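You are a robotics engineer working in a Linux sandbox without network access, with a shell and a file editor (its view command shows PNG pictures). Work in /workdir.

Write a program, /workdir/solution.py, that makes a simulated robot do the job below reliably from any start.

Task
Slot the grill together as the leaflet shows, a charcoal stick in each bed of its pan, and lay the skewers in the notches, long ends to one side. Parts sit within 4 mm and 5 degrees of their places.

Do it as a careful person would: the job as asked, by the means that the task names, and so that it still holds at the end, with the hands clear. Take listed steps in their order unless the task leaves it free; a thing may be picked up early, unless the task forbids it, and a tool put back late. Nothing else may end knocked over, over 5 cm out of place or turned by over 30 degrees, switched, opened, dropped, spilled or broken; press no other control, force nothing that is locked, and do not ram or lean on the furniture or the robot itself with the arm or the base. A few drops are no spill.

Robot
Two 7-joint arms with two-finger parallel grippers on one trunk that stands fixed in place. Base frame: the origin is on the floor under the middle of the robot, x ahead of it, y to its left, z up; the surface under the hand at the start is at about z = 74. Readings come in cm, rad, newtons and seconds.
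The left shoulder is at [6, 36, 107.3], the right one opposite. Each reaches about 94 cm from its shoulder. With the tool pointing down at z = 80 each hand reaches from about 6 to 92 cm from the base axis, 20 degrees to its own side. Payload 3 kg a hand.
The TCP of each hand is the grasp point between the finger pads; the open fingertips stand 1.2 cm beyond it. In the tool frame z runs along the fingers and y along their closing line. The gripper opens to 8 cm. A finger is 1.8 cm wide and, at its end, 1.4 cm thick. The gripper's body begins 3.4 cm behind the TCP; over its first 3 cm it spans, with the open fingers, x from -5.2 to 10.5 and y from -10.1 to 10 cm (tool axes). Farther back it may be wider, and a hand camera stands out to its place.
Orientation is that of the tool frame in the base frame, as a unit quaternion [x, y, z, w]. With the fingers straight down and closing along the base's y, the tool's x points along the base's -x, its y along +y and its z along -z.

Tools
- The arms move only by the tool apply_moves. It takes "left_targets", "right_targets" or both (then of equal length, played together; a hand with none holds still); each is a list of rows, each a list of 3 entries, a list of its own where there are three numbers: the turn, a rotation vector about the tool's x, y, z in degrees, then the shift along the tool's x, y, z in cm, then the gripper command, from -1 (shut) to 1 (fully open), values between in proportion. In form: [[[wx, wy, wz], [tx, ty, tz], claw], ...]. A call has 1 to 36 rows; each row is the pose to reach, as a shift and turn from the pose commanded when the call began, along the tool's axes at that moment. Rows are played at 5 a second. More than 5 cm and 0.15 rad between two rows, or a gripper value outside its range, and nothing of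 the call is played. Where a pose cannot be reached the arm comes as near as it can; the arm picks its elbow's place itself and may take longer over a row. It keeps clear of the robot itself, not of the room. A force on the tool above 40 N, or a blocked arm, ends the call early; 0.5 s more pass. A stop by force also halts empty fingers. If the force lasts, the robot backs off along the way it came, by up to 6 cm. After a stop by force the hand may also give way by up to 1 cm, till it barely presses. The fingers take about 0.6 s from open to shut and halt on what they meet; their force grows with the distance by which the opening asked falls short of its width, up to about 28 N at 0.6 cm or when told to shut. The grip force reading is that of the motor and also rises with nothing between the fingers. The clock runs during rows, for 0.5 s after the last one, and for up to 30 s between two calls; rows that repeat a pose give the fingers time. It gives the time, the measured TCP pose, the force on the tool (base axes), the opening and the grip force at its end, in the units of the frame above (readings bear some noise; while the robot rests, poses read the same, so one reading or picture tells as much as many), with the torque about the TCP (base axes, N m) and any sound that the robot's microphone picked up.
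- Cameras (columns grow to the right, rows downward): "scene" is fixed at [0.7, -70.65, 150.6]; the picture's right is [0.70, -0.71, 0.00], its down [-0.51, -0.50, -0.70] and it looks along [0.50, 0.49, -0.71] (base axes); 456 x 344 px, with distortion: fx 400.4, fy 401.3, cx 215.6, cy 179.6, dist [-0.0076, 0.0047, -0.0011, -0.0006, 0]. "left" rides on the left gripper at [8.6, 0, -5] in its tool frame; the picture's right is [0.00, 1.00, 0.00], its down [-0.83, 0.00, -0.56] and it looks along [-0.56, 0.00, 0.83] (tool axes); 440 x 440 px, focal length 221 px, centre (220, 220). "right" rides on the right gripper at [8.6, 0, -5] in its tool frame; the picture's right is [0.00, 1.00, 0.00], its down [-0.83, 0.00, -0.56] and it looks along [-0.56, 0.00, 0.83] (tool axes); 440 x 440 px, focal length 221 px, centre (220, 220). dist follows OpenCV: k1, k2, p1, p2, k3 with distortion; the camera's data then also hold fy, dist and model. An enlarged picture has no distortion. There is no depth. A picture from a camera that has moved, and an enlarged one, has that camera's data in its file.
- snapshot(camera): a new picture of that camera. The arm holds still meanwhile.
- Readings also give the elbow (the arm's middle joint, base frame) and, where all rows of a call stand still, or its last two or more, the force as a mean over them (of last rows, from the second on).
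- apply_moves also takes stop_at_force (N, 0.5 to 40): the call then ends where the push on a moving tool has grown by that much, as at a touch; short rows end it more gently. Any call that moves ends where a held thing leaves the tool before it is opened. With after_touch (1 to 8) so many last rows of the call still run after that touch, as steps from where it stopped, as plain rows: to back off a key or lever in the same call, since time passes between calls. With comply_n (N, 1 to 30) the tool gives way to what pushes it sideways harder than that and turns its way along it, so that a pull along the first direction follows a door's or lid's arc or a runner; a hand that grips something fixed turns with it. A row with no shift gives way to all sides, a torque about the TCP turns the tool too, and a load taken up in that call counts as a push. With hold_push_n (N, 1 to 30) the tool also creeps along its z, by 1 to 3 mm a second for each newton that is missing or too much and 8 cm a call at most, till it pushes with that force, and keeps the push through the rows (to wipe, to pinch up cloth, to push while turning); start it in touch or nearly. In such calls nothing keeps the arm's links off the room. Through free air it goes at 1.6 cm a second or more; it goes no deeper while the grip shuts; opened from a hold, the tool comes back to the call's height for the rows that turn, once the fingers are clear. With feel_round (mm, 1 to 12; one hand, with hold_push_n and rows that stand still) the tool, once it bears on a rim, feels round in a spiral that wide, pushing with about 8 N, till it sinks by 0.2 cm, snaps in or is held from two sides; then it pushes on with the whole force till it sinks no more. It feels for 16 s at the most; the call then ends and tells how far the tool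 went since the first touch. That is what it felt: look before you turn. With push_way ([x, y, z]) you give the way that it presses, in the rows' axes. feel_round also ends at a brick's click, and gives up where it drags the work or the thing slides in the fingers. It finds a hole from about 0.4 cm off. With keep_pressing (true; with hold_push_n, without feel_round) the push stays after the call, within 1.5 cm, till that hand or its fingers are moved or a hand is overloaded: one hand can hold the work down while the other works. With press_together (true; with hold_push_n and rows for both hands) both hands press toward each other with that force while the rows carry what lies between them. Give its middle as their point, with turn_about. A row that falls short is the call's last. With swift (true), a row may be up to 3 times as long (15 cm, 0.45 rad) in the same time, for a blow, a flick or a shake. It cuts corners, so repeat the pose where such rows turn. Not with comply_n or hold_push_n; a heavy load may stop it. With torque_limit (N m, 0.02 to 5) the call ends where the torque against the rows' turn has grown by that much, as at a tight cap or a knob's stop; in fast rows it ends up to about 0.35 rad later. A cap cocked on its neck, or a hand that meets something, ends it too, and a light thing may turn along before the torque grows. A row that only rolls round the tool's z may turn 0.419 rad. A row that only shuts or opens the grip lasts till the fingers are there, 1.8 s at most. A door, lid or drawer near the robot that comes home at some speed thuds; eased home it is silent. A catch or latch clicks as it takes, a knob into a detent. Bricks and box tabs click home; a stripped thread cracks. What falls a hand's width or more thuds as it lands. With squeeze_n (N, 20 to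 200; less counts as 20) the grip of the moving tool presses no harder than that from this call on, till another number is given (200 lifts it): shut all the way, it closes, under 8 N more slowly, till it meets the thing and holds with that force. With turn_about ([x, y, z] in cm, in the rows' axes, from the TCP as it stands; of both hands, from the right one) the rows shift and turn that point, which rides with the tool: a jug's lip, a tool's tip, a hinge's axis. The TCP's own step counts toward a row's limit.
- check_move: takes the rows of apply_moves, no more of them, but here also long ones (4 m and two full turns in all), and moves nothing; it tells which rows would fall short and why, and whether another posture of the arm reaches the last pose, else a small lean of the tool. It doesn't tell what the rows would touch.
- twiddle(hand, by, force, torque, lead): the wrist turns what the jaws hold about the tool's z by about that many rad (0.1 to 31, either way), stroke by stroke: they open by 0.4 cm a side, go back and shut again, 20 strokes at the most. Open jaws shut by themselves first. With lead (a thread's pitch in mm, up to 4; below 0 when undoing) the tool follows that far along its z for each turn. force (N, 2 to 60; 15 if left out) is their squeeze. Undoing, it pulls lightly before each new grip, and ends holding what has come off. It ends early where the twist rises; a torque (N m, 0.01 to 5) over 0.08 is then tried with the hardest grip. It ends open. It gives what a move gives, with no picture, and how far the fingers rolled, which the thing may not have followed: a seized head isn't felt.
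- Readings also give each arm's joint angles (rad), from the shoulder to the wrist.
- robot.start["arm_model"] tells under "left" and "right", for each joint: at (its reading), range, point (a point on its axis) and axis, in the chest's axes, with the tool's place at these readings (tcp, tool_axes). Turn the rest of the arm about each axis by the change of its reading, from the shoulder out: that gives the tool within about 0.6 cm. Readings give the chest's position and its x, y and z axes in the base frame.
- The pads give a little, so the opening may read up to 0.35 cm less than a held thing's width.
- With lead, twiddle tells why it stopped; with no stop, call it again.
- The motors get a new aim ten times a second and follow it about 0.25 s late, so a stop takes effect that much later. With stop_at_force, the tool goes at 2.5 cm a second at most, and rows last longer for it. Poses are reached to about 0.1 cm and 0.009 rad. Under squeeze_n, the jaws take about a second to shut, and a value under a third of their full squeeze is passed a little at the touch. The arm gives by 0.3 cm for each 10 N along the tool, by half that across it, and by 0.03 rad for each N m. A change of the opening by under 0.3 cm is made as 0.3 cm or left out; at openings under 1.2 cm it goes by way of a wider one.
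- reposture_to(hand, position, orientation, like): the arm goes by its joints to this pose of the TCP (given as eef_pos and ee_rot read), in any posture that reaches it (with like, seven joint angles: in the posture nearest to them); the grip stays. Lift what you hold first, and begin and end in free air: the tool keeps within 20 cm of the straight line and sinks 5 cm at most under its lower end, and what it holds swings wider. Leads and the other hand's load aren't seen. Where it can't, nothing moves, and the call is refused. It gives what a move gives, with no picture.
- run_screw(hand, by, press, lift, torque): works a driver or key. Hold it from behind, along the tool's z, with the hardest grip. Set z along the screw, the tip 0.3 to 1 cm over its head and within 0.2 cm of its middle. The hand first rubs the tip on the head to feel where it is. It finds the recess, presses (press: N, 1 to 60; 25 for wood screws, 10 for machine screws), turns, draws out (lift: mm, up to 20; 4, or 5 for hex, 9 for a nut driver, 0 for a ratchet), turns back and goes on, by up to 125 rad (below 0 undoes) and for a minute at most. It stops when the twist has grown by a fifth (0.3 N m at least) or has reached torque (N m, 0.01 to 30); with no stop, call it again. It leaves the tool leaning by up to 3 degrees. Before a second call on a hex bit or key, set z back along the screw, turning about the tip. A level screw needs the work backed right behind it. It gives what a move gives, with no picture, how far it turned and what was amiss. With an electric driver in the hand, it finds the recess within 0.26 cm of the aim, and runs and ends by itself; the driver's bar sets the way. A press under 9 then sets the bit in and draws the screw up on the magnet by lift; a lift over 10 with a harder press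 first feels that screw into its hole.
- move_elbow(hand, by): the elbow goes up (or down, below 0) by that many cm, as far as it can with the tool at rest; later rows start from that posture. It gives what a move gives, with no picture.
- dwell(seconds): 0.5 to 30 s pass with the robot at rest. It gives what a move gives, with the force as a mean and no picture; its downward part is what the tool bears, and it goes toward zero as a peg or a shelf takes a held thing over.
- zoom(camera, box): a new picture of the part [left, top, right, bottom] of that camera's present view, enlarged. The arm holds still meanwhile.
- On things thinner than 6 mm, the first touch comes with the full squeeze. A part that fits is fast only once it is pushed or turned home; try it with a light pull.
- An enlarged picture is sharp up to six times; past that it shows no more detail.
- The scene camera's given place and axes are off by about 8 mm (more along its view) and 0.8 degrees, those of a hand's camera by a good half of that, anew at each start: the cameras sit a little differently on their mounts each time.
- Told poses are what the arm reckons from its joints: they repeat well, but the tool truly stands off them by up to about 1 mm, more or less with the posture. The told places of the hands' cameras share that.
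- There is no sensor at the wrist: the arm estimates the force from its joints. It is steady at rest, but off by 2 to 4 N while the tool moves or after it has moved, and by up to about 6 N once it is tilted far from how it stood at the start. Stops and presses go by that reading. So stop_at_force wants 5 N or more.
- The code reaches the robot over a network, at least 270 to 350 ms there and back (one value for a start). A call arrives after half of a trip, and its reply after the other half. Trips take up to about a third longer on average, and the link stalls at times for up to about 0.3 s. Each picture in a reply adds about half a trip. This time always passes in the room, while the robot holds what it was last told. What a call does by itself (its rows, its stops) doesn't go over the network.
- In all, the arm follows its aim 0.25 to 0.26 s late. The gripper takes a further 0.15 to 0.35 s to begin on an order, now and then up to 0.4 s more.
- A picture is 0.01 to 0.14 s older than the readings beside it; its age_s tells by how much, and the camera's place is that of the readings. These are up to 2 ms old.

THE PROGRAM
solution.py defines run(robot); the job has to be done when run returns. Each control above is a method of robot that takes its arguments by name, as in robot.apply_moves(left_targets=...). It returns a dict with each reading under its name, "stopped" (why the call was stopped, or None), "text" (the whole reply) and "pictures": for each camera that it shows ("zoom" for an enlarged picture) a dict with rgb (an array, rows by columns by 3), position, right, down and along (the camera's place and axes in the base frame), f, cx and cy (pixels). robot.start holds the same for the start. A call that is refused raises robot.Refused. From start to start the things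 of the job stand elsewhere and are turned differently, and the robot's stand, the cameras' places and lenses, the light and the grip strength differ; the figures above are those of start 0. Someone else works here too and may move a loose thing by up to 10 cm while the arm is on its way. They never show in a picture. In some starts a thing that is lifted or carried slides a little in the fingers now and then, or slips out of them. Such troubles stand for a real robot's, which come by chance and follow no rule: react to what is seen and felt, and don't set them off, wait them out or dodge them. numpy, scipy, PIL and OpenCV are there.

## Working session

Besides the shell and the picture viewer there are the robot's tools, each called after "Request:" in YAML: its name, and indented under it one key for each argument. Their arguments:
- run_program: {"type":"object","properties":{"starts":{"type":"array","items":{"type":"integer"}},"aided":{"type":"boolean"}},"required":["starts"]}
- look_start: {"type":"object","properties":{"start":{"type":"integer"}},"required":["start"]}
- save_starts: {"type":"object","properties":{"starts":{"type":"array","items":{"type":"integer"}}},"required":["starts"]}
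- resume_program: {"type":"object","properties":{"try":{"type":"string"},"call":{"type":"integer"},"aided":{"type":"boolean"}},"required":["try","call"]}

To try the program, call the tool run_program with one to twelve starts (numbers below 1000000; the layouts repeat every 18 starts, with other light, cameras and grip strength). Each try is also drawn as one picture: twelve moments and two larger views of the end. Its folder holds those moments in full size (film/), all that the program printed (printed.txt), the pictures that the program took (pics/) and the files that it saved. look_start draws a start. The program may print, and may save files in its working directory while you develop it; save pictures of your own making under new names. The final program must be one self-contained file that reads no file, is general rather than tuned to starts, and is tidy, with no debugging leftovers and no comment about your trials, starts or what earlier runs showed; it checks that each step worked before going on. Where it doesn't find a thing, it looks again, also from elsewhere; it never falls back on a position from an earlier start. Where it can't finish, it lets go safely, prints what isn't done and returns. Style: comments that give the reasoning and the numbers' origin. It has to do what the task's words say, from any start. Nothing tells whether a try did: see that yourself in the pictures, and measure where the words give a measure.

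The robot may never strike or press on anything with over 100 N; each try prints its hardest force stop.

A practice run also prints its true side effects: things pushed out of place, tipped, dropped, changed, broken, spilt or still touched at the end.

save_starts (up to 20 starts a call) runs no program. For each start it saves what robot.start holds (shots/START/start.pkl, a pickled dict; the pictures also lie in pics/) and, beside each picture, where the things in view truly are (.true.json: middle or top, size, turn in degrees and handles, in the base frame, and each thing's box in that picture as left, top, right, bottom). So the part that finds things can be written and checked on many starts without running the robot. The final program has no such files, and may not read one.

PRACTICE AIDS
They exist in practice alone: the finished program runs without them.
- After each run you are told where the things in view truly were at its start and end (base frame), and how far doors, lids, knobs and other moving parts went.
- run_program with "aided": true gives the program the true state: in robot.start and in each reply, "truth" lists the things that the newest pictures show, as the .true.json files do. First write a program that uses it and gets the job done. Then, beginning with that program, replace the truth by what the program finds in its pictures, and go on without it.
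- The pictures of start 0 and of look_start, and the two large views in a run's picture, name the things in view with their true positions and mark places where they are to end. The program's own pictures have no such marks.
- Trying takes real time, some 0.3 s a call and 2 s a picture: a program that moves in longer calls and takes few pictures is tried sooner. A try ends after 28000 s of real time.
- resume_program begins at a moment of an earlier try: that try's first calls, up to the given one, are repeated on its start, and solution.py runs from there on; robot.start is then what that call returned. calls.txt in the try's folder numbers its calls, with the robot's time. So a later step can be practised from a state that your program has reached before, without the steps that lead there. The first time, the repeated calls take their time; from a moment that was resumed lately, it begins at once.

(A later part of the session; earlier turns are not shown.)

View /workdir/dev/v.png

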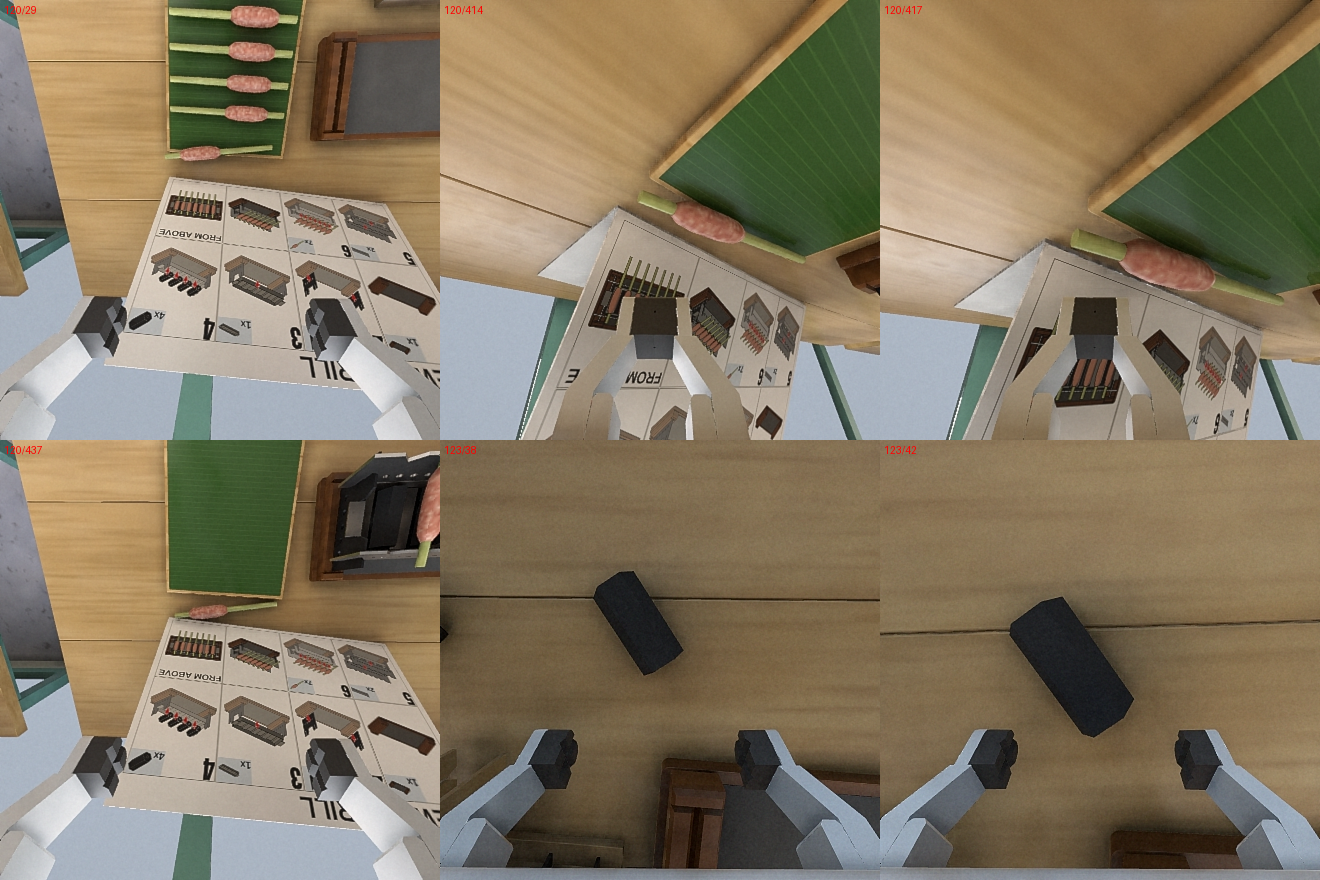

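```bash
cd /workdir; wc -l src/*.py; cat src/f_plan.py
```

```text
   185 src/a_geom.py
   175 src/b_shapes.py
   264 src/c_view.py
   342 src/d_world.py
   200 src/e_arm.py
   474 src/f_plan.py
   433 src/g_job.py
  2073 total


# ---------------------------------------------------------------- planning

# pick and hold are the tool's pose in the thing's frame as the fingers come and once they are shut.
# gap is the opening on the way, width the opening on the thing, cost how awkward the grip is.
Grip = namedtuple("Grip", "pick hold gap width cost")
# relay is the grip by which the other hand takes the thing over at the target, if it does.
Plan = namedtuple("Plan", "cost arm thing grip target relay", defaults=[None])


def release_gap(grip):
    """Just enough to let go: between the pan's beds the fingers have no more room."""
    return np.clip(grip.width + 0.5, 1.5, 8)


def pinches(shape, grip):
    """Whether a grip holds a plate by its edges, so that a finger is under it once it stands."""
    return shape in PLATES and grip.width > 1


def release_pose(thing, target, outer_bed=False):
    """Where the tool lets go of what it holds: a skewer 2 mm up, so that it is never pressed.

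    In an outer bed a finger would push the pan aside by its end wall, whose rim is 5 mm over the
    stick's middle. So the fingertips stay 3 mm over that, and the stick slides down between them.
    """
    tool, rise = target @ inv(thing.local), 0.2 if thing.shape is SKEWER else 0.03
    if outer_bed:
        tips = carry(tool @ hand_solid(0), CUBE)[..., 2].min()
        rise = np.clip(target[2, 3] + 0.8 - tips, rise, 1.6)
    return shift(z=rise) @ tool


def on_grill(tool):
    """Whether a tool that lets go in this pose does so on the grill, not on the table."""
    return tool[2, 3] > TABLE + 6


def grips(shape, spots, gap, width, back=0, pitches=(), rolls=(), skews=(), flipped=0):
    """Grips at spots, each (frame with y along the closing line, cost), with the TCP that far back.

    The hand may pitch about the closing line. It may also come rolled about a round thing or
    skewed to a light one, which then turns into line as the fingers shut.
    """
    found = []
    for (spot, cost), flip, pitch, roll, skew in itertools.product(
            spots, (0, 1), *([0, *both(*angles)] for angles in (pitches, rolls, skews))):
        tool = turn(z=180 * flip) @ DOWN @ turn(y=pitch) @ shift(z=-back)
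        if clearance(spot @ tool @ hand_solid(gap)[6:], shape.solid) > 0.15:
            awkward = flip * flipped + abs(pitch) / 8 + abs(roll) / 6 + abs(skew) / 5
            found.append(Grip(spot @ turn(z=skew) @ turn(x=roll) @ tool, spot @ tool,
                              min(8, gap + abs(skew) * width / 60), width, cost + awkward))
    return found


STALK_SPOTS = [(shift(6.3), 0), (shift(7.5), 0.7), (shift(9), 2.5), (shift(11), 5),
               (shift(-5.1) @ turn(z=180), 4)]
GRIPS = {
    # By a slotted block, across it.
    BASE: grips(BASE, [(shift(x, 0, 3.1) @ turn(z=90), 0) for x in SLOTS], 5.2, 3.6),
    # Plates by their faces, over their middle of mass and as deep as the palm allows; or off
    # their middle, to leave room for the other hand. That one pinches a fallen plate by its
    # edges, with one finger in the cut-out or on a tooth.
    END_PLATE: grips(END_PLATE, [(shift(z=7), 0), (shift(z=7.3), 1)], 1.8, 0.28, pitches=(5, 10))
    + grips(END_PLATE, [(shift(x, 0, 7.5), 4) for x in both(4, 4.8)], 3, 0.28, pitches=(20, 30))
    + grips(END_PLATE, [(shift(z=3.5) @ turn(x=a), 2) for a in both(90)], 8, 7, 1.4),
    SIDE_PLATE: grips(SIDE_PLATE, [(shift(z=5.4), 0), (shift(z=6), 1)], 1.8, 0.28, pitches=(5, 10))
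    + grips(SIDE_PLATE, [(shift(x, 0, 6), 4) for x in both(3.3)], 3, 0.28, pitches=(20,))
    + grips(SIDE_PLATE, [(shift(x, 0, 3.8) @ turn(x=a), 2) for x in both(1.7) for a in both(90)],
            8, 7.6, 1.4),
    # By a long wall, with the fingertips just over the middle ridge.
    PAN: grips(PAN, [(shift(0, y, z), cost) for y in both(3.85)
                     for z, cost in ((2.5, 0), (2.7, 1))], 2, 0.28, pitches=(5, 10)),
    # By its sides, in a bed with a narrow opening; or by its ends, in a bed over the pan's walls.
    STICK: grips(STICK, [(shift(x), abs(x)) for x in (0, 1.1, -1.1, 2.2, -2.2)], 5.2, 3.3, 0.62,
                 pitches=(8, 16, 23, 28, 33, 40), skews=(12, 25, 35))
    + grips(STICK, [(shift(), 3)], 3.8, 3.3, 0.62, pitches=(8, 16))
    + grips(STICK, [(shift(x), 7) for x in (0, 2.2, -2.2)], 5.2, 3.3, 0.7, pitches=(28, 33, 40),
            rolls=(10,), skews=(12,))
    + grips(STICK, [(shift(y=y) @ turn(z=90), 2 + abs(y)) for y in (0, 0.8, -0.8)], 8, 6.5, 0.4,
            pitches=(10, 20, 30, 40))
    + grips(STICK, [(turn(z=90), 6)], 8, 6.5, 1.8),
    # By the stalk, since the meat would keep a dent; best with the meat under the camera.
    # The more the hand is rolled, the shallower and narrower it has to grip to stay off the table.
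    SKEWER: [grip for gap, back, rolls, extra in
             ((2.6, 0.5, (8,), 0), (1.7, 0.7, (8, 16), 1.5), (1.6, 0.82, (20,), 3))
             for grip in grips(SKEWER, [(spot, cost + extra) for spot, cost in STALK_SPOTS],
                               gap, 0.7, back, (8, 16, 25), rolls, skews=(15,), flipped=3)],
}
# Where the shut fingertips press on a thing to draw it along, coming from 7 mm over its top.
# They lean, since they chatter when they stand flat.
PRESSES = {
    shape: grips(shape, [(top @ shift(z=0.7) @ twist @ turn(y=lean), abs(lean) / 15)
                         for top in tops for twist in spin(np.arange(0, 180, 30))
                         for lean in both(18, 30, 45)], 0, 0, 1.2)
    for shape, tops in (
        (STICK, [shift(x, 0, 1.5) for x in (0, *both(2.2))]),
        (SKEWER, [shift(x, 0, 0.4) for x in (11, -5)]),
        (END_PLATE, [shift(z=4.5) @ turn(x=a) for a in both(90)]),
        (SIDE_PLATE, [shift(x, 0, 4) @ turn(x=a) for x in (0, *both(11)) for a in both(90)]))}
# Poses of a plate between the hands: high before the chest, and tilted so that both point down.
MEETINGS = stack(shift(*place) @ turn(z=yaw) @ turn(x=roll)
                 for place in lattice((40, 46, 52), (-6, 0, 6), TABLE + 26)
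                 for yaw in range(0, 360, 15) for roll in both(45))
# From 8 cm short of a grip, the thing is in the middle of the hand camera's picture.
STAND_OFF = shift(z=-8)
# The room that a moving arm keeps; the survey's errors are a few mm.
MARGIN = 2
# Rather than follow a plan that costs over EASY, the thing is laid down and taken anew.
EASY, HARD = 7, 30
PAN_PLACE = shift(z=6.5)


def leaflet_steps(long_ends, pan=PAN_PLACE):
    """The parts in the leaflet's order, each with its places in the frame of the grill's base.

    The slots' floor is 1.6 high. The end plates' cut-outs are 7 above that and take the pan's tabs
    (2.1 above its bottom); their slits are 7.5 above it and meet those of the side plates (2.5).
    """
    return [(END_PLATE, [shift(x, 0, 1.6) @ turn(z=90) for x in SLOTS]),
            (PAN, [PAN_PLACE]),
            (STICK, [pan @ shift(x, 0, 1.9) @ turn(z=90) for x in BEDS]),
            (SIDE_PLATE, [shift(0, y, 6.6) for y in SLITS]),
            (SKEWER, [shift(x, 0, 13.64) @ turn(z=90 * long_ends) for x in NOTCHES])]


def either_way(shape, pose):
    """The poses in which the shape fills the same place."""
    return pose @ spin([0] if shape is SKEWER else [0, 180])


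def targets(shape, stand, places):
    """The poses that fill these places of a grill whose base has the pose stand."""
    return join(either_way(shape, stand @ place) for place in places)


class Planner:
    """Chooses grips, free spots, viewpoints and paths that are in reach and touch nothing."""

    def __init__(self, world, arms):
        self.world, self.arms = world, arms

    def crowding(self, arm, pose, gap, thing, support, reserved=join([])):
        """The cost of the hand's way to a grip or a release: it may come close to the table and
        to what supports the thing, and should keep away from all else."""
        solid = arm.solid(pose @ np.array([shift(z=-back) for back in (0, 2, 4, 6, 8)]), gap, False)
        # The fingertips are rounded, so the corners of their boxes may overlap things a little.
        near = [other.solid for other in support if other is not thing]
        play = clearance(solid, join([TABLE_SOLID, *near]))
        if play < -0.08:
            return np.inf
        room = clearance(solid, join([self.world.solid(thing, *support), reserved]))
        return 4 * max(1.2 - room, 0) ** 2 + 20 * max(0.05 - play, 0) if room > 0.25 else np.inf

    def other(self, arm):
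        return self.arms[arm is self.arms[0]]

    def around(self, thing):
        """All that a thing may bump into when it slides."""
        on_board = self.world.floor(thing.pose[None, :3, 3]) > TABLE
        return self.world.solid(thing, *(self.world.all(TRAY) if on_board else []))

    def taking(self, arm, thing, grip, reserved=join([])):
        carried = isinstance(thing.parent, Thing)
        support = self.world.group(thing.parent) if carried else self.world.all(TRAY)
        # A thing that the fingers turn into line needs the room to swing.
        turned = thing.pose @ grip.pick @ inv(grip.hold)
        if (abs(turned[:3, 0] @ thing.pose[:3, 1]) > 0.1
                and clearance(turned @ thing.shape.solid, self.around(thing)) < 0.5):
            return np.inf
        return self.crowding(arm, thing.pose @ grip.pick, grip.gap, thing, support, reserved)

    def reaching(self, arm, drops):
        return arm.strain(drops) + arm.strain(shift(z=7) @ drops)

    def leaving(self, arm, thing, grip, drop):
        support = self.world.group(self.world.base) if on_grill(drop) else []
        # A place is not free while a like part lies amiss in it.
        like = join(other.solid for other in support
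                    if other.shape is thing.shape and other is not thing)
        if clearance(drop @ inv(grip.hold) @ thing.shape.solid, like) < 0:
            return np.inf
        return self.crowding(arm, drop, release_gap(grip), thing, support)

    def options(self, things, choices=GRIPS):
        """(cost, arm, thing, grip) for the grips on these things, the cheapest first. A grip that
        has failed on a thing costs more each time."""
        options = []
        for thing, arm in itertools.product(things, self.arms):
            if arm.held is thing:
                grip = arm.grip._replace(hold=inv(thing.local))
                options.append((grip.cost, arm, thing, grip))
            elif not isinstance(thing.parent, Arm):
                choice = choices[thing.shape]
                picks = thing.pose @ stack(grip.pick for grip in choice)
                strains = arm.strain(picks) + arm.strain(picks @ STAND_OFF)
                costs = [grip.cost + 1.5 * thing.failed.count(id(grip)) for grip in choice]
                options += [(cost, arm, thing, grip) for cost, grip in zip(costs + strains, choice)]
        return sorted(options, key=lambda option: option[0])

    def plan(self, things, goals, costs=0, limit=HARD, reserved=join([])):
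        """The cheapest way, under limit, to bring one of these like things to one of the goals
        (with their own costs) in one grip; or None."""
        best = None
        for cost, arm, thing, grip in self.options(things) if len(goals) else []:
            if cost + np.min(costs) >= limit:
                break
            if pinches(thing.shape, grip):
                continue
            drops = goals @ grip.hold
            # Other things being equal, the way is short and the wrist turns little.
            way = arm.polar(drops) - arm.polar(thing.pose @ grip.pick)
            totals = cost + costs + self.reaching(arm, drops) + abs(way) @ [2, 2, 0, 0, 0, 1] / 1000
            if totals.min() < limit and arm.held is not thing:
                totals += self.taking(arm, thing, grip, reserved)
            for k in np.argsort(totals)[:20]:
                if totals[k] < limit:
                    total = totals[k] + self.leaving(arm, thing, grip, drops[k])
                    if total < limit:
                        best, limit = Plan(total, arm, thing, grip, goals[k]), total
        return best

    def easiest(self, thing, limit, reserved=join([])):
        """The cost of the easiest grip on a thing, or limit if that is less."""
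        for cost, arm, _, grip in self.options([thing]):
            if cost < limit:
                limit = min(limit, cost + self.taking(arm, thing, grip, reserved))
        return limit

    def walled_in(self, thing, reserved):
        """Whether a thing will be much harder to take once the reserved room is built up."""
        limit = max(self.easiest(thing, HARD) + 2, 4)
        return limit < HARD and self.easiest(thing, limit, reserved) == limit

    def free_spots(self, thing, reserved):
        """Poses in which a thing could lie on the table, each with a cost for want of room."""
        others = join([self.world.solid(thing), reserved])
        height = TABLE + at_rest(thing.shape)[2, 3]
        spots, costs = [], []
        for place in lattice(np.arange(30, 85, 3), np.arange(-51, 52, 3), height):
            inside = self.world.inside_table(place)
            if inside > 1 and clearance(box(1, 1, 1, shift(*place)), others) > 2:
                for spot in shift(*place) @ spin(np.arange(0, 360, 30)):
                    room = clearance(spot @ thing.shape.solid, others)
                    if room > 2:
                        spots.append(spot)
                        costs.append(5 - room + max(5 - inside, 0) / 4)
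        return stack(spots), np.array(costs)

    def detour(self, thing, goals, reserved):
        """A plan that lays a thing on a free spot from which it can be brought to a target."""
        if not isinstance(thing.parent, Arm) and self.easiest(thing, HARD) == HARD:
            return None
        spots, costs = self.free_spots(thing, reserved)
        # Only spots count from which an arm that gets to the target can take the thing plainly.
        choice = sorted(GRIPS[thing.shape], key=lambda grip: grip.cost)
        drops = swept(goals, stack(grip.hold for grip in choice if grip.cost < 3))
        costs = costs + norm(spots[:, :3, 3] - thing.pose[:3, 3], axis=1) / 30 + np.min(
            [arm.strain(spots @ choice[0].hold) + self.reaching(arm, drops).min()
             for arm in self.arms], 0)
        for _ in range(12):
            chosen = np.argsort(costs)[:400]
            plan = self.plan([thing], spots[chosen], costs[chosen])
            if not plan:
                break
            laid = Thing(thing.shape, plan.target)
            if (self.plan([laid], goals, limit=EASY, reserved=reserved)
                    and not self.walled_in(laid, reserved)):
                return plan
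            costs[norm(spots[:, :3, 3] - plan.target[:3, 3], axis=1) < 5] += 1.5
        return None

    def relay(self, thing, goals):
        """A plan that pinches a fallen plate and holds it out to the other hand, which can then
        bring it to one of the goals."""
        best, limit = None, HARD
        for cost, giver, _, pinch in self.options([thing]):
            if cost >= limit or not pinches(thing.shape, pinch):
                continue
            cost += self.taking(giver, thing, pinch)
            taker = self.other(giver)
            for grip in GRIPS[thing.shape]:
                hands = pinch.hold @ hand_solid(8), grip.hold @ hand_solid(grip.gap)
                if pinches(thing.shape, grip) or clearance(*hands) < 0.8:
                    continue
                # Each hand is at its grip, or on its way to it or from it.
                ways = [(arm, MEETINGS[:, None] @ hold @ np.array([np.eye(4), STAND_OFF]))
                        for arm, hold in ((giver, pinch.hold), (taker, grip.hold))]
                totals = (cost + grip.cost + self.reaching(taker, goals @ grip.hold).min()
                          + sum((arm.strain(way) + 1 + way[..., 2, 2]).sum(1) for arm, way in ways))
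                for k in np.argsort(totals):
                    if totals[k] >= limit:
                        break
                    solids = [arm.solid(way[k], gap)
                              for (arm, way), gap in zip(ways, (8, grip.gap))]
                    plan = Plan(totals[k], giver, thing, pinch, MEETINGS[k], grip)
                    if (clearance(*solids) > 0.7 and clearance(join(solids), self.world.solid()) > 3
                            and self.gets_to_meeting(plan)):
                        best, limit = plan, plan.cost
        return best

    def gets_to_meeting(self, plan):
        """Whether the hand that takes a plate over has a path past the one that holds it out."""
        giver, taker = copy(plan.arm), copy(self.other(plan.arm))
        giver.pose, giver.gap = plan.target @ plan.grip.hold, 8
        giver.held = Thing(plan.thing.shape, inv(plan.grip.hold))
        taker.pose, taker.gap = taker.camera_at(*PARK), plan.relay.gap
        goal = plan.target @ plan.relay.pick @ STAND_OFF
        return Planner(self.world, [giver, taker]).path(taker, goal, 0)

    def freeing(self, thing, way):
        """How far a thing has to slide that way till it is easy to take; infinite if it bumps into
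        something first, or leaves the part of the table that is known."""
        world, own, others = self.world, thing.pose, self.around(thing)
        room = min(clearance(thing.solid, others), 0.3) - 0.15
        inside, found = min(world.inside_table(own[:3, 3]), 0), []
        for length in np.arange(1.5, 22, 1.5):
            thing.pose = shift(*way * length) @ own
            if (clearance(thing.solid, others) < room
                    or world.inside_table(thing.pose[:3, 3]) < inside):
                break
            thing.pose = world.lying(thing.shape, thing.pose)
            if self.easiest(thing, 2 * EASY) < 2 * EASY:
                found.append(length)
            # It goes 3 cm farther if it can, since it may lag or turn.
            if len(found) == 3:
                break
        thing.pose = own
        return max(found, default=np.inf)

    def drag(self, thing):
        """A plan that draws a thing which no grip gets at toward where one does, by pressing on
        it. If the hand cannot follow all the way, a later plan does the rest."""
        best, limit = None, HARD
        if thing.parent or thing.shape not in PRESSES:
            return None
        presses, boards = self.options([thing], PRESSES), self.world.all(TRAY)
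        middle = carry(thing.pose, thing.shape.corners).mean(0)
        for way in spin(heading(thing.pose[:3, 0]) + np.arange(0, 360, 30))[:, :3, 0]:
            length = self.freeing(thing, way)
            for cost, arm, _, press in presses:
                if cost + length / 5 >= limit:
                    break
                # A thing keeps its heading only if it is drawn by its middle or its leading end.
                lead = (thing.pose @ press.pick @ shift(z=1.2))[:3, 3] - middle
                if norm((lead - max(lead @ way, 0) * way)[:2]) > 1.2:
                    continue
                worst = 0
                for gone in np.arange(0, length + 1, 1.5):
                    slid = shift(*way * gone) @ thing.pose
                    pose = slid @ press.pick
                    crowding = self.crowding(arm, pose, 0, thing, boards)
                    worst = max(worst, arm.strain(pose) + crowding)
                    if cost + worst + length / 5 >= limit:
                        break
                    total = cost + worst + length / 5 + (length - gone) / 2
                    if gone > 2 and total < limit:
                        best, limit = Plan(total, arm, thing, press, slid), total
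        return best

    def serves(self, arm, shape, place):
        """Whether the arm easily gets such a part to that place. Plates cannot be laid down for
        the other hand to take, so it has to reach one of them, too."""
        easy = [grip for grip in GRIPS[shape] if grip.cost < 1.1]
        holds = stack(grip.hold for grip in easy)
        strains = self.reaching(arm, swept(either_way(shape, place), holds))
        if shape in PLATES:
            plates = stack(plate.pose for plate in self.world.all(shape))
            strains += arm.strain(swept(plates, holds)).min(initial=np.inf)
        return strains.min() < 1

    def workable(self, base_pose):
        steps = leaflet_steps(self.long_ends(base_pose))
        return all(any(self.serves(arm, shape, base_pose @ place) for arm in self.arms)
                   for shape, places in steps for place in places)

    def long_ends(self, base_pose):
        """The side of the base (along its y) that faces the arm nearest to the skewers."""
        skewers = np.mean([skewer.pose[:3, 3] for skewer in self.world.all(SKEWER)] or [UP], 0)
        arm = min(self.arms, key=lambda arm: norm(arm.shoulder - skewers))
        return 1 if (arm.shoulder - base_pose[:3, 3]) @ base_pose[:3, 1] > 0 else -1

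    def better_stands(self, base):
        """Poses close to the base's own in which all of the grill is in reach, with their costs."""
        others, own = self.world.solid(base), self.world.lying(BASE, base.pose)
        changes = lattice(np.arange(-15, 16, 1.5), np.arange(-15, 16, 1.5), np.arange(-90, 91, 10))
        # Its ends go 0.25 cm for each degree.
        costs = norm(changes * [1, 1, 0.25], axis=1) / 3
        found = []
        for k in np.argsort(costs):
            pose = shift(*changes[k, :2]) @ own @ turn(z=changes[k, 2])
            room = clearance(pose @ BASE.solid, others)
            ends = carry(pose, lattice(both(13), both(6), 0))
            if room > 1 and min(map(self.world.inside_table, ends)) > 0 and self.workable(pose):
                found.append((pose, costs[k] + max(3 - room, 0)))
                if len(found) == 20:
                    break
        return stack(pose for pose, _ in found), np.array([cost for _, cost in found])

    def obstacles(self, arm):
        other = self.other(arm)
        return join([TABLE_SOLID, self.world.solid(), other.solid(other.pose, other.gap)])

    def clear_of_all(self, arm, pose):
        """The pose raised till the arm and its load are free by the margin."""
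        obstacles = self.obstacles(arm)
        for rise in np.arange(2, 12.5, 0.5):
            raised = shift(z=rise) @ pose
            if clearance(arm.solid(raised, arm.gap), obstacles) >= MARGIN:
                break
        return raised

    def off_the_edge(self, arm):
        """The arm's pose moved level toward the grill till its load is 6 cm inside the known part
        of the table, or as far as the way is free; None if there is no need or no way."""
        place, obstacles, found = arm.held.pose[:3, 3], self.obstacles(arm), None
        way = unit((self.world.base.pose[:3, 3] - place) * [1, 1, 0])
        for gone in range(0, 10, 2):
            pose = shift(*way * (gone + 2)) @ arm.pose
            if (self.world.inside_table(place + way * gone) > 6 or np.isinf(arm.strain(pose))
                    or clearance(arm.solid(pose, arm.gap), obstacles) < MARGIN - 0.3):
                break
            found = pose
        return found

    def within_reach(self, arm, pose, height):
        """The pose at that height, drawn in or pushed out as far as the arm's reach asks."""
        polar = arm.polar(pose)
        polar[2] = height - arm.shoulder[2]
        poses = arm.from_polar(polar + np.outer([0, *both(*range(1, 16))], np.eye(6)[1]))
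        return poses[np.isfinite(arm.strain(poses)).argmax()]

    def path(self, arm, goal, lowest):
        """Waypoints up, across at the lowest clear height from lowest on, and down to the goal;
        none if there is no clear way."""
        obstacles = self.obstacles(arm)
        room = min(MARGIN, clearance(arm.solid([arm.pose, goal], arm.gap), obstacles)) - 0.3
        for height in np.arange(max(lowest, min(arm.pose[2, 3], goal[2, 3])), 124, 2.5):
            tops = [self.within_reach(arm, end, max(height, end[2, 3])) for end in (arm.pose, goal)]
            points = [arm.pose, *tops, goal]
            legs = [arm.between(*pair, np.linspace(0, 1, count))
                    for pair, count in zip(zip(points, points[1:]), (8, 40, 8))]
            if all(clearance(arm.solid(leg, arm.gap), obstacles) >= room for leg in legs):
                return [end for start, end in zip(points, points[1:-1])
                        if not close(start, end, 0.3, 1) and not close(end, goal, 0.3, 1)] + [goal]
        return []

    def viewpoint(self, arm, thing, pose):
        """A pose from which the arm's camera has a free, slanting view of a part's long side."""
        obstacles, middle = self.obstacles(arm), (pose @ shift(z=6))[:3, 3]
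        other = self.other(arm)
        working = other.solid([other.pose, shift(z=-8) @ other.pose], 8)
        points = carry(pose, thing.shape.edges[::8, :3])
        angles = lattice(np.arange(0, 360, 10), (28, 36, 45), (26, 32, 38, 44))
        # The camera looks 34 degrees off the fingers, and here 4 degrees over the part.
        poses = stack(shift(*middle) @ turn(z=azimuth) @ turn(y=elevation) @ shift(-distance)
                      @ turn(y=-elevation) @ DOWN @ turn(y=elevation - 52)
                      @ shift(*-CAMERA_MOUNT[:3, 3]) for azimuth, elevation, distance in angles)
        eyes = (poses @ arm.mount)[:, :3, 3]
        facing = abs(unit(eyes - middle) @ pose[:3, 1])
        costs = arm.strain(poses) + 4 * (1 - facing) + angles[:, 2] / 30
        best, limit = None, 8
        for k in np.argsort(costs):
            if costs[k] >= limit:
                break
            solid = arm.solid(poses[k], arm.gap)
            if clearance(solid, obstacles) > 3 and clearance(solid, working) > 4:
                cost = costs[k] + 5 * hidden(points, eyes[k], obstacles).mean()
                if cost < limit and self.path(arm, poses[k], 0):
                    best, limit = poses[k], cost
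        if best is None:
            raise Trouble(f"no place to see the {thing.shape.name} from")
        return best
```

```bash
cd /workdir; cat src/g_job.py
```

```text
# ---------------------------------------------------------------- the job

# Camera stations for each arm (x, y toward its side, z, yaw, pitch). From the first round the
# cameras see all that the arms reach; the second looks behind what stands in their way.
PARK = 27, 66, 114, -45, 5
UPRIGHT = 44, 30, 117, 0, 15
ROUNDS = [[UPRIGHT, (64, 28, 117, 0, 15), (52, 2, 117, 0, 20), PARK],
          [(55, 55, 115, -40, 25), (68, 40, 114, -80, 25), (62, 12, 115, 70, 25),
           (38, 15, 115, 0, 30), PARK]]
# How a part may have slid in the fingers: in their plane, hardly out of it. The pan's figure
# takes in the difference between the arms, since only the other hand's camera guides it.
IN_HAND = {**dict.fromkeys(PLATES, [0.5, 0.06, 0.4, 0.7, 3, 0.7]),
           PAN: [0.5, 0.2, 0.4, 0.7, 3, 0.7],
           **dict.fromkeys(SMALL, [0.17, 0.06, 0.13, 0.3, 1.2, 0.3])}


class Job:
    def __init__(self, robot):
        self.arms = [Arm(robot, side) for side in ("left", "right")]
        self.world = World()
        self.planner = Planner(self.world, self.arms)
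        self.other = self.planner.other
        self.stands = None

    def travel(self, arm, goal):
        # An empty hand passes over the height of the finished grill, in case things were moved.
        far = not arm.held and not close(arm.pose, goal, 6, 30)
        points = self.planner.path(arm, goal, TABLE + 18 * far)
        if not points:
            raise Trouble(f"the {arm.side} arm has no free way")
        for point in points:
            arm.move(point)

    def park(self, arm):
        if not close(arm.pose, arm.camera_at(*PARK), 1, 5):
            self.travel(arm, arm.camera_at(*PARK))

    def send(self, arm, goal):
        self.park(self.other(arm))
        self.travel(arm, goal)

    def unwind(self, arm):
        """The shoulder's first and third joint wind up against each other whenever the upper arm
        passes the upright. There, high over the table, they unwind with the tool at rest."""
        if abs(arm.angles[2]) > 0.8:
            self.send(arm, arm.camera_at(*UPRIGHT))
            arm.reposture()

    def look(self, arm, at=None):
        other = self.other(arm)
        hand = other.pose @ hand_solid(other.opening)
        return arm.look(join([hand, other.solid(other.pose, other.opening, False)[len(hand):]]), at)

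    def survey(self, thorough=False):
        self.stands, views = None, []
        for stations in ROUNDS:
            for arm in self.arms:
                self.unwind(arm)
                own = []
                for station in stations:
                    self.send(arm, arm.camera_at(*station))
                    if not arm.held:
                        arm.gap = 8
                        if arm.mount is CAMERA_MOUNT:
                            arm.calibrate()
                    own.append(self.look(arm))
                    if arm.held:
                        own[-1].hand = join([own[-1].hand, arm.held.solid])
                if arm.wood is None:
                    arm.wood = wood_colour(own)
                for view in own:
                    view.wood = arm.wood
                views += own
            if self.world.take_stock(views) and not thorough:
                break

    def steps(self):
        """The leaflet's steps for the grill as it stands: the first skewer tells the long ends'
        side, and the beds are where the pan is, which has 3 mm of play along its length."""
        base = self.world.base
        parts = {thing.shape: thing.local for thing in self.world.riders(base)[::-1]}
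        long_ends = (np.sign(parts[SKEWER][1, 0]) if SKEWER in parts
                     else self.planner.long_ends(base.pose))
        return leaflet_steps(long_ends, parts.get(PAN, PAN_PLACE))

    def fills(self, thing, place):
        """Whether a thing sits in a place of the grill: 4 mm and 5 degrees, less what is unsure."""
        return thing.parent is self.world.base and any(
            close(pose, thing.local, 0.35 * thing.slack, 4.5 * thing.slack)
            for pose in either_way(thing.shape, place))

    def state(self):
        """For each step: the shape, its open places, and the things of it that fill none."""
        for shape, places in self.steps():
            things = self.world.all(shape)
            yield (shape, [p for p in places if not any(self.fills(t, p) for t in things)],
                   [t for t in things if not any(self.fills(t, p) for p in places)])

    def grill_to_come(self, stand, shape):
        """The room that a grill on this stand will have taken by the end of this shape's step."""
        solids = [stand @ BASE.solid]
        for part, places in self.steps():
            solids.append(swept(stand @ stack(places), part.solid))
            if part is shape:
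                return join(solids)

    def detour(self, thing, stand, places):
        return self.planner.detour(thing, targets(thing.shape, stand, places),
                                   self.grill_to_come(stand, thing.shape))

    def shifting(self, base):
        """A plan that brings the bare base to where all of the grill is in reach, if it is not."""
        stands_well = not (base.parent or base.askew) and self.planner.workable(base.pose)
        if stands_well or self.world.riders(base):
            return None
        plan = self.planner.plan([base], *(self.stands or self.planner.better_stands(base)))
        # Later plans keep to this stand, since other things may be cleared out of its way first.
        self.stands = plan and (plan.target[None], 0)
        return plan

    def next_plan(self):
        """What to move next, or None when all places are filled."""
        base, planner = self.world.base, self.planner
        if base is None:
            raise Trouble("the base is not to be seen")
        to_do = [step for step in self.state() if step[1]]
        if not to_do:
            return None
        shifting = self.shifting(base)
        stand = shifting.target if shifting else base.pose
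        held = [arm.held for arm in self.arms if arm.held]
        # What the growing grill would wall in is laid aside while the hand still gets at it.
        for shape, places, things in to_do[1:]:
            for thing in things if shape not in PLATES else []:
                room = self.grill_to_come(stand, shape)
                if thing in held or not held and planner.walled_in(thing, room):
                    plan = self.detour(thing, stand, places)
                    if plan:
                        return plan
        if shifting:
            return shifting
        shape, places, things = to_do[0]
        # A part in a hand comes first, then one that lies amiss on the grill, or a fallen plate.
        things = ([thing for thing in things if thing in held]
                  or [thing for thing in things if thing.parent is base]
                  or [thing for thing in things if thing.parent is None] or things)
        if not things:
            raise Trouble(f"no {shape.name} is to be seen")
        # The farthest place gets the first choice; a part on the grill takes the nearest place.
        middle = np.mean([thing.pose[:3, 3] for thing in things], 0)
        places.sort(key=lambda place: norm((stand @ place)[:3, 3] - middle),
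                    reverse=things[0].parent is not base)
        goals = targets(shape, stand, places)
        plans = itertools.chain(
            (planner.plan(things, targets(shape, stand, [place]), limit=EASY) for place in places),
            (self.detour(thing, stand, places) for thing in things if shape not in PLATES),
            (planner.plan(things, targets(shape, stand, [place])) for place in places),
            (planner.relay(thing, goals) for thing in things if shape in PLATES),
            map(planner.drag, things))
        plan = next(filter(None, plans), None)
        if not plan:
            # If it is only just off its place, it shall not hold up the rest.
            for thing in things:
                thing.slack = 2
            raise Trouble(f"there is no way to get a {shape.name} to its place")
        return plan

    def face(self, arm, thing, pose):
        """Brings an empty hand's camera before the long side that a part has at this pose."""
        arm.gap = 8
        self.travel(arm, self.planner.viewpoint(arm, thing, pose))

    def close_up(self, arm, thing):
        return self.look(arm, carry(thing.pose, thing.shape.corners * 1.3 - [0, 0, 2]))

    def approach(self, arm, thing, grip):
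        """Brings the hand before its grip, and returns the doubt that is left about the thing."""
        spread = thing.spread
        thing.failed.append(id(grip))
        self.unwind(arm)
        if thing.shape not in SMALL:
            self.unwind(self.other(arm))
        if thing.shape in PLATES and thing.parent and not thing.askew:
            # From over its grip the camera sees a plate edge on, so it first looks at its face.
            self.park(self.other(arm))
            self.face(arm, thing, thing.pose)
            views = [self.close_up(arm, thing)]
            self.world.measure(thing.parent, views, thing.parent.spread)
            self.world.measure(thing, views, [0.3, 0.1, 0.1, 1, 0.5, 0.5])
            spread = [0.05, 0.25, 0.05, 1, 0.1, 1]
        arm.gap = grip.gap
        self.send(arm, thing.pose @ grip.pick @ STAND_OFF)
        return spread

    def close_in(self, arm, thing, grip, spread):
        """Brings the fingers to their grip after a close look. Returns False if that look shows
        the grip to be impossible, so that the plan has to be made anew."""
        # A small thing on the table is looked at once more from just above, since it may have been
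        # moved, and so is a plate that nearly fills the opening.
        twice = thing.shape in SMALL and not thing.parent or pinches(thing.shape, grip)
        for short in (3, 0) if twice else (0,):
            self.world.measure(thing, [self.look(arm)], spread)
            goal = thing.pose @ grip.pick
            if not np.isfinite(self.planner.taking(arm, thing, grip) + arm.strain(goal)):
                arm.move(self.planner.clear_of_all(arm, arm.pose))
                return False
            back = (inv(goal) @ arm.pose)[2, 3]
            arm.move(goal @ shift(z=back))
            if not arm.move(goal @ shift(z=-short), gently=True):
                raise Trouble(f"the hand met something on its way to the {thing.shape.name}")
        return True

    def grasp(self, arm, thing, grip):
        if pinches(thing.shape, grip):
            # The pads get at so thin an edge only with the fingertips on the table.
            arm.move(shift(z=-0.9) @ arm.pose, gently=True)
        # The gripper's full squeeze can crush a stalk; 20 N is its least.
        arm.set_gap(0, squeeze_n=20 if thing.shape in SMALL else 200)
        if not -0.12 - 0.15 * grip.width < arm.opening - grip.width < 0.22:
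            arm.set_gap(grip.gap)
            arm.move(arm.pose @ STAND_OFF)
            raise Trouble(f"the fingers missed the {thing.shape.name}")
        arm.held, arm.grip, arm.origin = thing, grip._replace(cost=0), (arm.pose, thing.parent)
        thing.parent, thing.local, thing.failed, thing.slack = arm, inv(grip.hold), [], 1

    def pick(self, arm, thing, grip):
        """Takes a thing and lifts it. Returns False if the plan has to be made anew."""
        if not self.close_in(arm, thing, grip, self.approach(arm, thing, grip)):
            return False
        self.grasp(arm, thing, grip)
        # A stick that has rolled in the fingers is 3 mm narrower, and would roll again in its bed.
        rolled = thing.shape is STICK and arm.opening < grip.width - 0.17
        if rolled:
            arm.grip = grip._replace(cost=EASY)
        arm.move(self.planner.clear_of_all(arm, arm.pose))
        # What can roll is not raised near the table's edge: a fall there may end on the floor.
        if thing.shape in SMALL and (inward := self.planner.off_the_edge(arm)) is not None:
            arm.move(inward)
        return not rolled

    def drag(self, arm, thing, press, target):
        way = (target - thing.pose)[:3, 3]
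        if self.close_in(arm, thing, press, self.approach(arm, thing, press)):
            self.world.lose(thing)
            # The arm's give turns each mm into over 3 N; a plate is heavy and smooth.
            arm.wipe(way, 0.25 if thing.shape in SMALL else 0.6)
            arm.move(arm.pose @ STAND_OFF)
            self.survey()

    def hand_over(self, giver, meeting, grip):
        thing, taker = giver.held, self.other(giver)
        self.send(giver, meeting @ inv(thing.local))
        taker.gap = grip.gap
        self.travel(taker, thing.pose @ grip.pick @ STAND_OFF)
        if not self.close_in(taker, thing, grip, [0.15, 0.3, 0.15, 2, 0.5, 2]):
            raise Trouble(f"the {thing.shape.name} hangs out of reach")
        self.grasp(taker, thing, grip)
        # If it has to be put away, then into the holder.
        taker.origin = next(((slot @ grip.hold, parent) for parent, shape, slot
                             in self.world.vacant_slots() if shape is thing.shape))
        giver.held = None
        giver.set_gap(8)
        giver.move(giver.pose @ STAND_OFF)

    def watch(self, arm, thing):
        """The other hand's view of a part at the grill, brought into line with the grill as it
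        was last measured, which cancels the difference between the two arms."""
        base, view = self.world.base, self.close_up(self.other(arm), thing)
        seen = self.world.expect(base, [view], [0.2, 0.2, 0.1, 0.1, 0.1, 0.3])
        view.camera = base.pose @ inv(seen) @ view.camera
        return view

    def find_grill(self, arm, view):
        """Measures the grill under a held part. The pan hides it from the hand that holds it, and
        a stick has to meet the pan, wherever in its play that sits."""
        world, shape = self.world, arm.held.shape
        if shape is STICK:
            pan, = world.all(PAN)
            world.base.pose = world.expect(pan, [view], lying_spread(PAN)) @ inv(pan.local)
        else:
            views = [self.look(self.other(arm)) if shape is PAN else view]
            world.measure(world.base, views, lying_spread(BASE))

    def find_load(self, arm, view):
        """Measures how a part sits in the fingers."""
        thing = arm.held
        pose = self.world.expect(thing, [view], IN_HAND[thing.shape])
        # The skewers differ in girth, which spoils so close a fit: only a clear slide counts.
        if thing.shape is not SKEWER:
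            thing.pose = pose
        elif not close(pose, thing.pose, 2, 12):
            raise Trouble("the skewer has slid in the fingers")

    def seat(self, arm, target):
        """Sets the held part into its place in the grill, and measures how it sits there. A large
        part is watched by the other hand, since its own camera sees it edge on."""
        thing, base = arm.held, self.world.base
        place, watched = inv(base.pose) @ target, thing.shape not in SMALL
        self.send(arm, self.planner.clear_of_all(arm, target @ inv(thing.local)))
        if watched:
            self.face(self.other(arm), thing, target)
        for _ in range(3):
            view = self.look(arm)
            self.find_grill(arm, view)
            self.find_load(arm, self.watch(arm, thing) if watched else view)
            target = base.pose @ place
            goal = release_pose(thing, target, thing.shape is STICK and abs(place[0, 3]) > 6)
            above = shift(z=arm.pose[2, 3] - goal[2, 3]) @ goal
            arm.move(above)
            if arm.move(goal, gently=True):
                if watched:
                    self.find_load(arm, self.watch(arm, thing))
                if not watched or close(thing.pose, target, 0.4, 3):
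                    break
            arm.move(above)
        else:
            raise Trouble(f"the {thing.shape.name} does not go home")
        self.let_go(arm, base)
        thing.local = place
        views = [self.watch(arm, thing) if watched else self.look(arm)]
        # A small part in its seat has its height from that; only one that is amiss may lie higher.
        self.world.measure(thing, views, SETTLED if watched else lying_spread(thing.shape))
        if not self.fills(thing, place):
            self.world.measure(thing, views, SETTLED)
        elif thing.shape in PLATES:
            # Its slot holds a plate more exactly than the camera measures it.
            thing.local = place

    def set_down(self, arm, goal, parent=None):
        """Lowers the hand to the goal, or till its load touches, and lets go. It comes from high
        enough for a load that hangs from the fingers."""
        self.send(arm, self.planner.clear_of_all(arm, shift(z=5) @ goal))
        arm.move(goal, gently=True)
        self.let_go(arm, parent)

    def put_back(self, arm):
        """Returns the load to where it was taken. Off the grill it may catch on something and
        drop the rest of the way, so it is left to the survey to find it."""
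        thing = arm.held
        self.set_down(arm, *arm.origin)
        if thing.parent is not self.world.base:
            self.world.lose(thing)

    def put(self, arm, target):
        thing, goal = arm.held, release_pose(arm.held, target)
        if on_grill(goal):
            self.seat(arm, target)
        else:
            self.set_down(arm, goal)
            self.world.measure(thing, [self.look(arm)], lying_spread(thing.shape))

    def let_go(self, arm, parent):
        arm.held.attach(parent)
        arm.held = None
        arm.set_gap(release_gap(arm.grip))
        arm.move(arm.pose @ STAND_OFF)

    def back_off(self):
        """Brings the hands clear of the work, and notes whether they still hold what they did."""
        for arm in self.arms:
            if arm.held:
                arm.set_gap(0)
            if arm.lost_hold():
                self.world.lose(arm.held)
                arm.held = None
            if arm.pose[2, 3] < TABLE + 22:
                arm.move(self.planner.clear_of_all(arm, arm.pose))

    def carry_out(self, plan):
        """Returns whether a thing was put where the plan has it."""
        _, arm, thing, grip, target, relay = plan
        if grip.width == 0:
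            self.drag(arm, thing, grip, target)
        elif arm.held or self.pick(arm, thing, grip):
            if not relay:
                self.put(arm, target)
                return True
            self.hand_over(arm, target, relay)
        return False

    def work(self):
        """Moves part after part. It surveys the table first, after any trouble, and to check the
        result, and it gives up after five troubles in a row or four moves for each part."""
        troubles = moves = 0
        while troubles < 5 and moves < 64:
            try:
                self.back_off()
                for arm in self.arms:
                    # A load is not carried about for a survey, but a plate goes back into its
                    # holder only at need. If putting it back has failed, the survey comes first.
                    if arm.held:
                        upright = arm.held.shape in PLATES and not pinches(arm.held.shape, arm.grip)
                        if troubles == 3 or troubles == 1 and not upright:
                            self.put_back(arm)
                self.survey(thorough=troubles > 1)
                surveyed = moves
                while moves < 64 and (plan := self.next_plan()):
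                    moves += 1
                    if self.carry_out(plan):
                        troubles = 0
                if moves == surveyed:
                    return
            except Trouble as trouble:
                print(f"Trouble: {trouble}.")
                troubles += 1

    def finish(self):
        """Leaves the hands empty and out of the way, and tells what is not done."""
        try:
            self.back_off()
            for arm in self.arms:
                if arm.held:
                    self.put_back(arm)
                self.park(arm)
        except Trouble as trouble:
            print(f"The hands are not clear: {trouble}.")
        if self.world.base is None:
            print("Not done: the grill's base was not found.")
            return
        for thing in self.world.things:
            thing.slack = 1
        undone = [f"{len(places)} x {shape.name}" for shape, places, _ in self.state() if places]
        print(f"Not done: {', '.join(undone)}." if undone else "The grill is built and laid.")


def run(robot):
    job = Job(robot)
    try:
        job.work()
    finally:
        job.finish()
```

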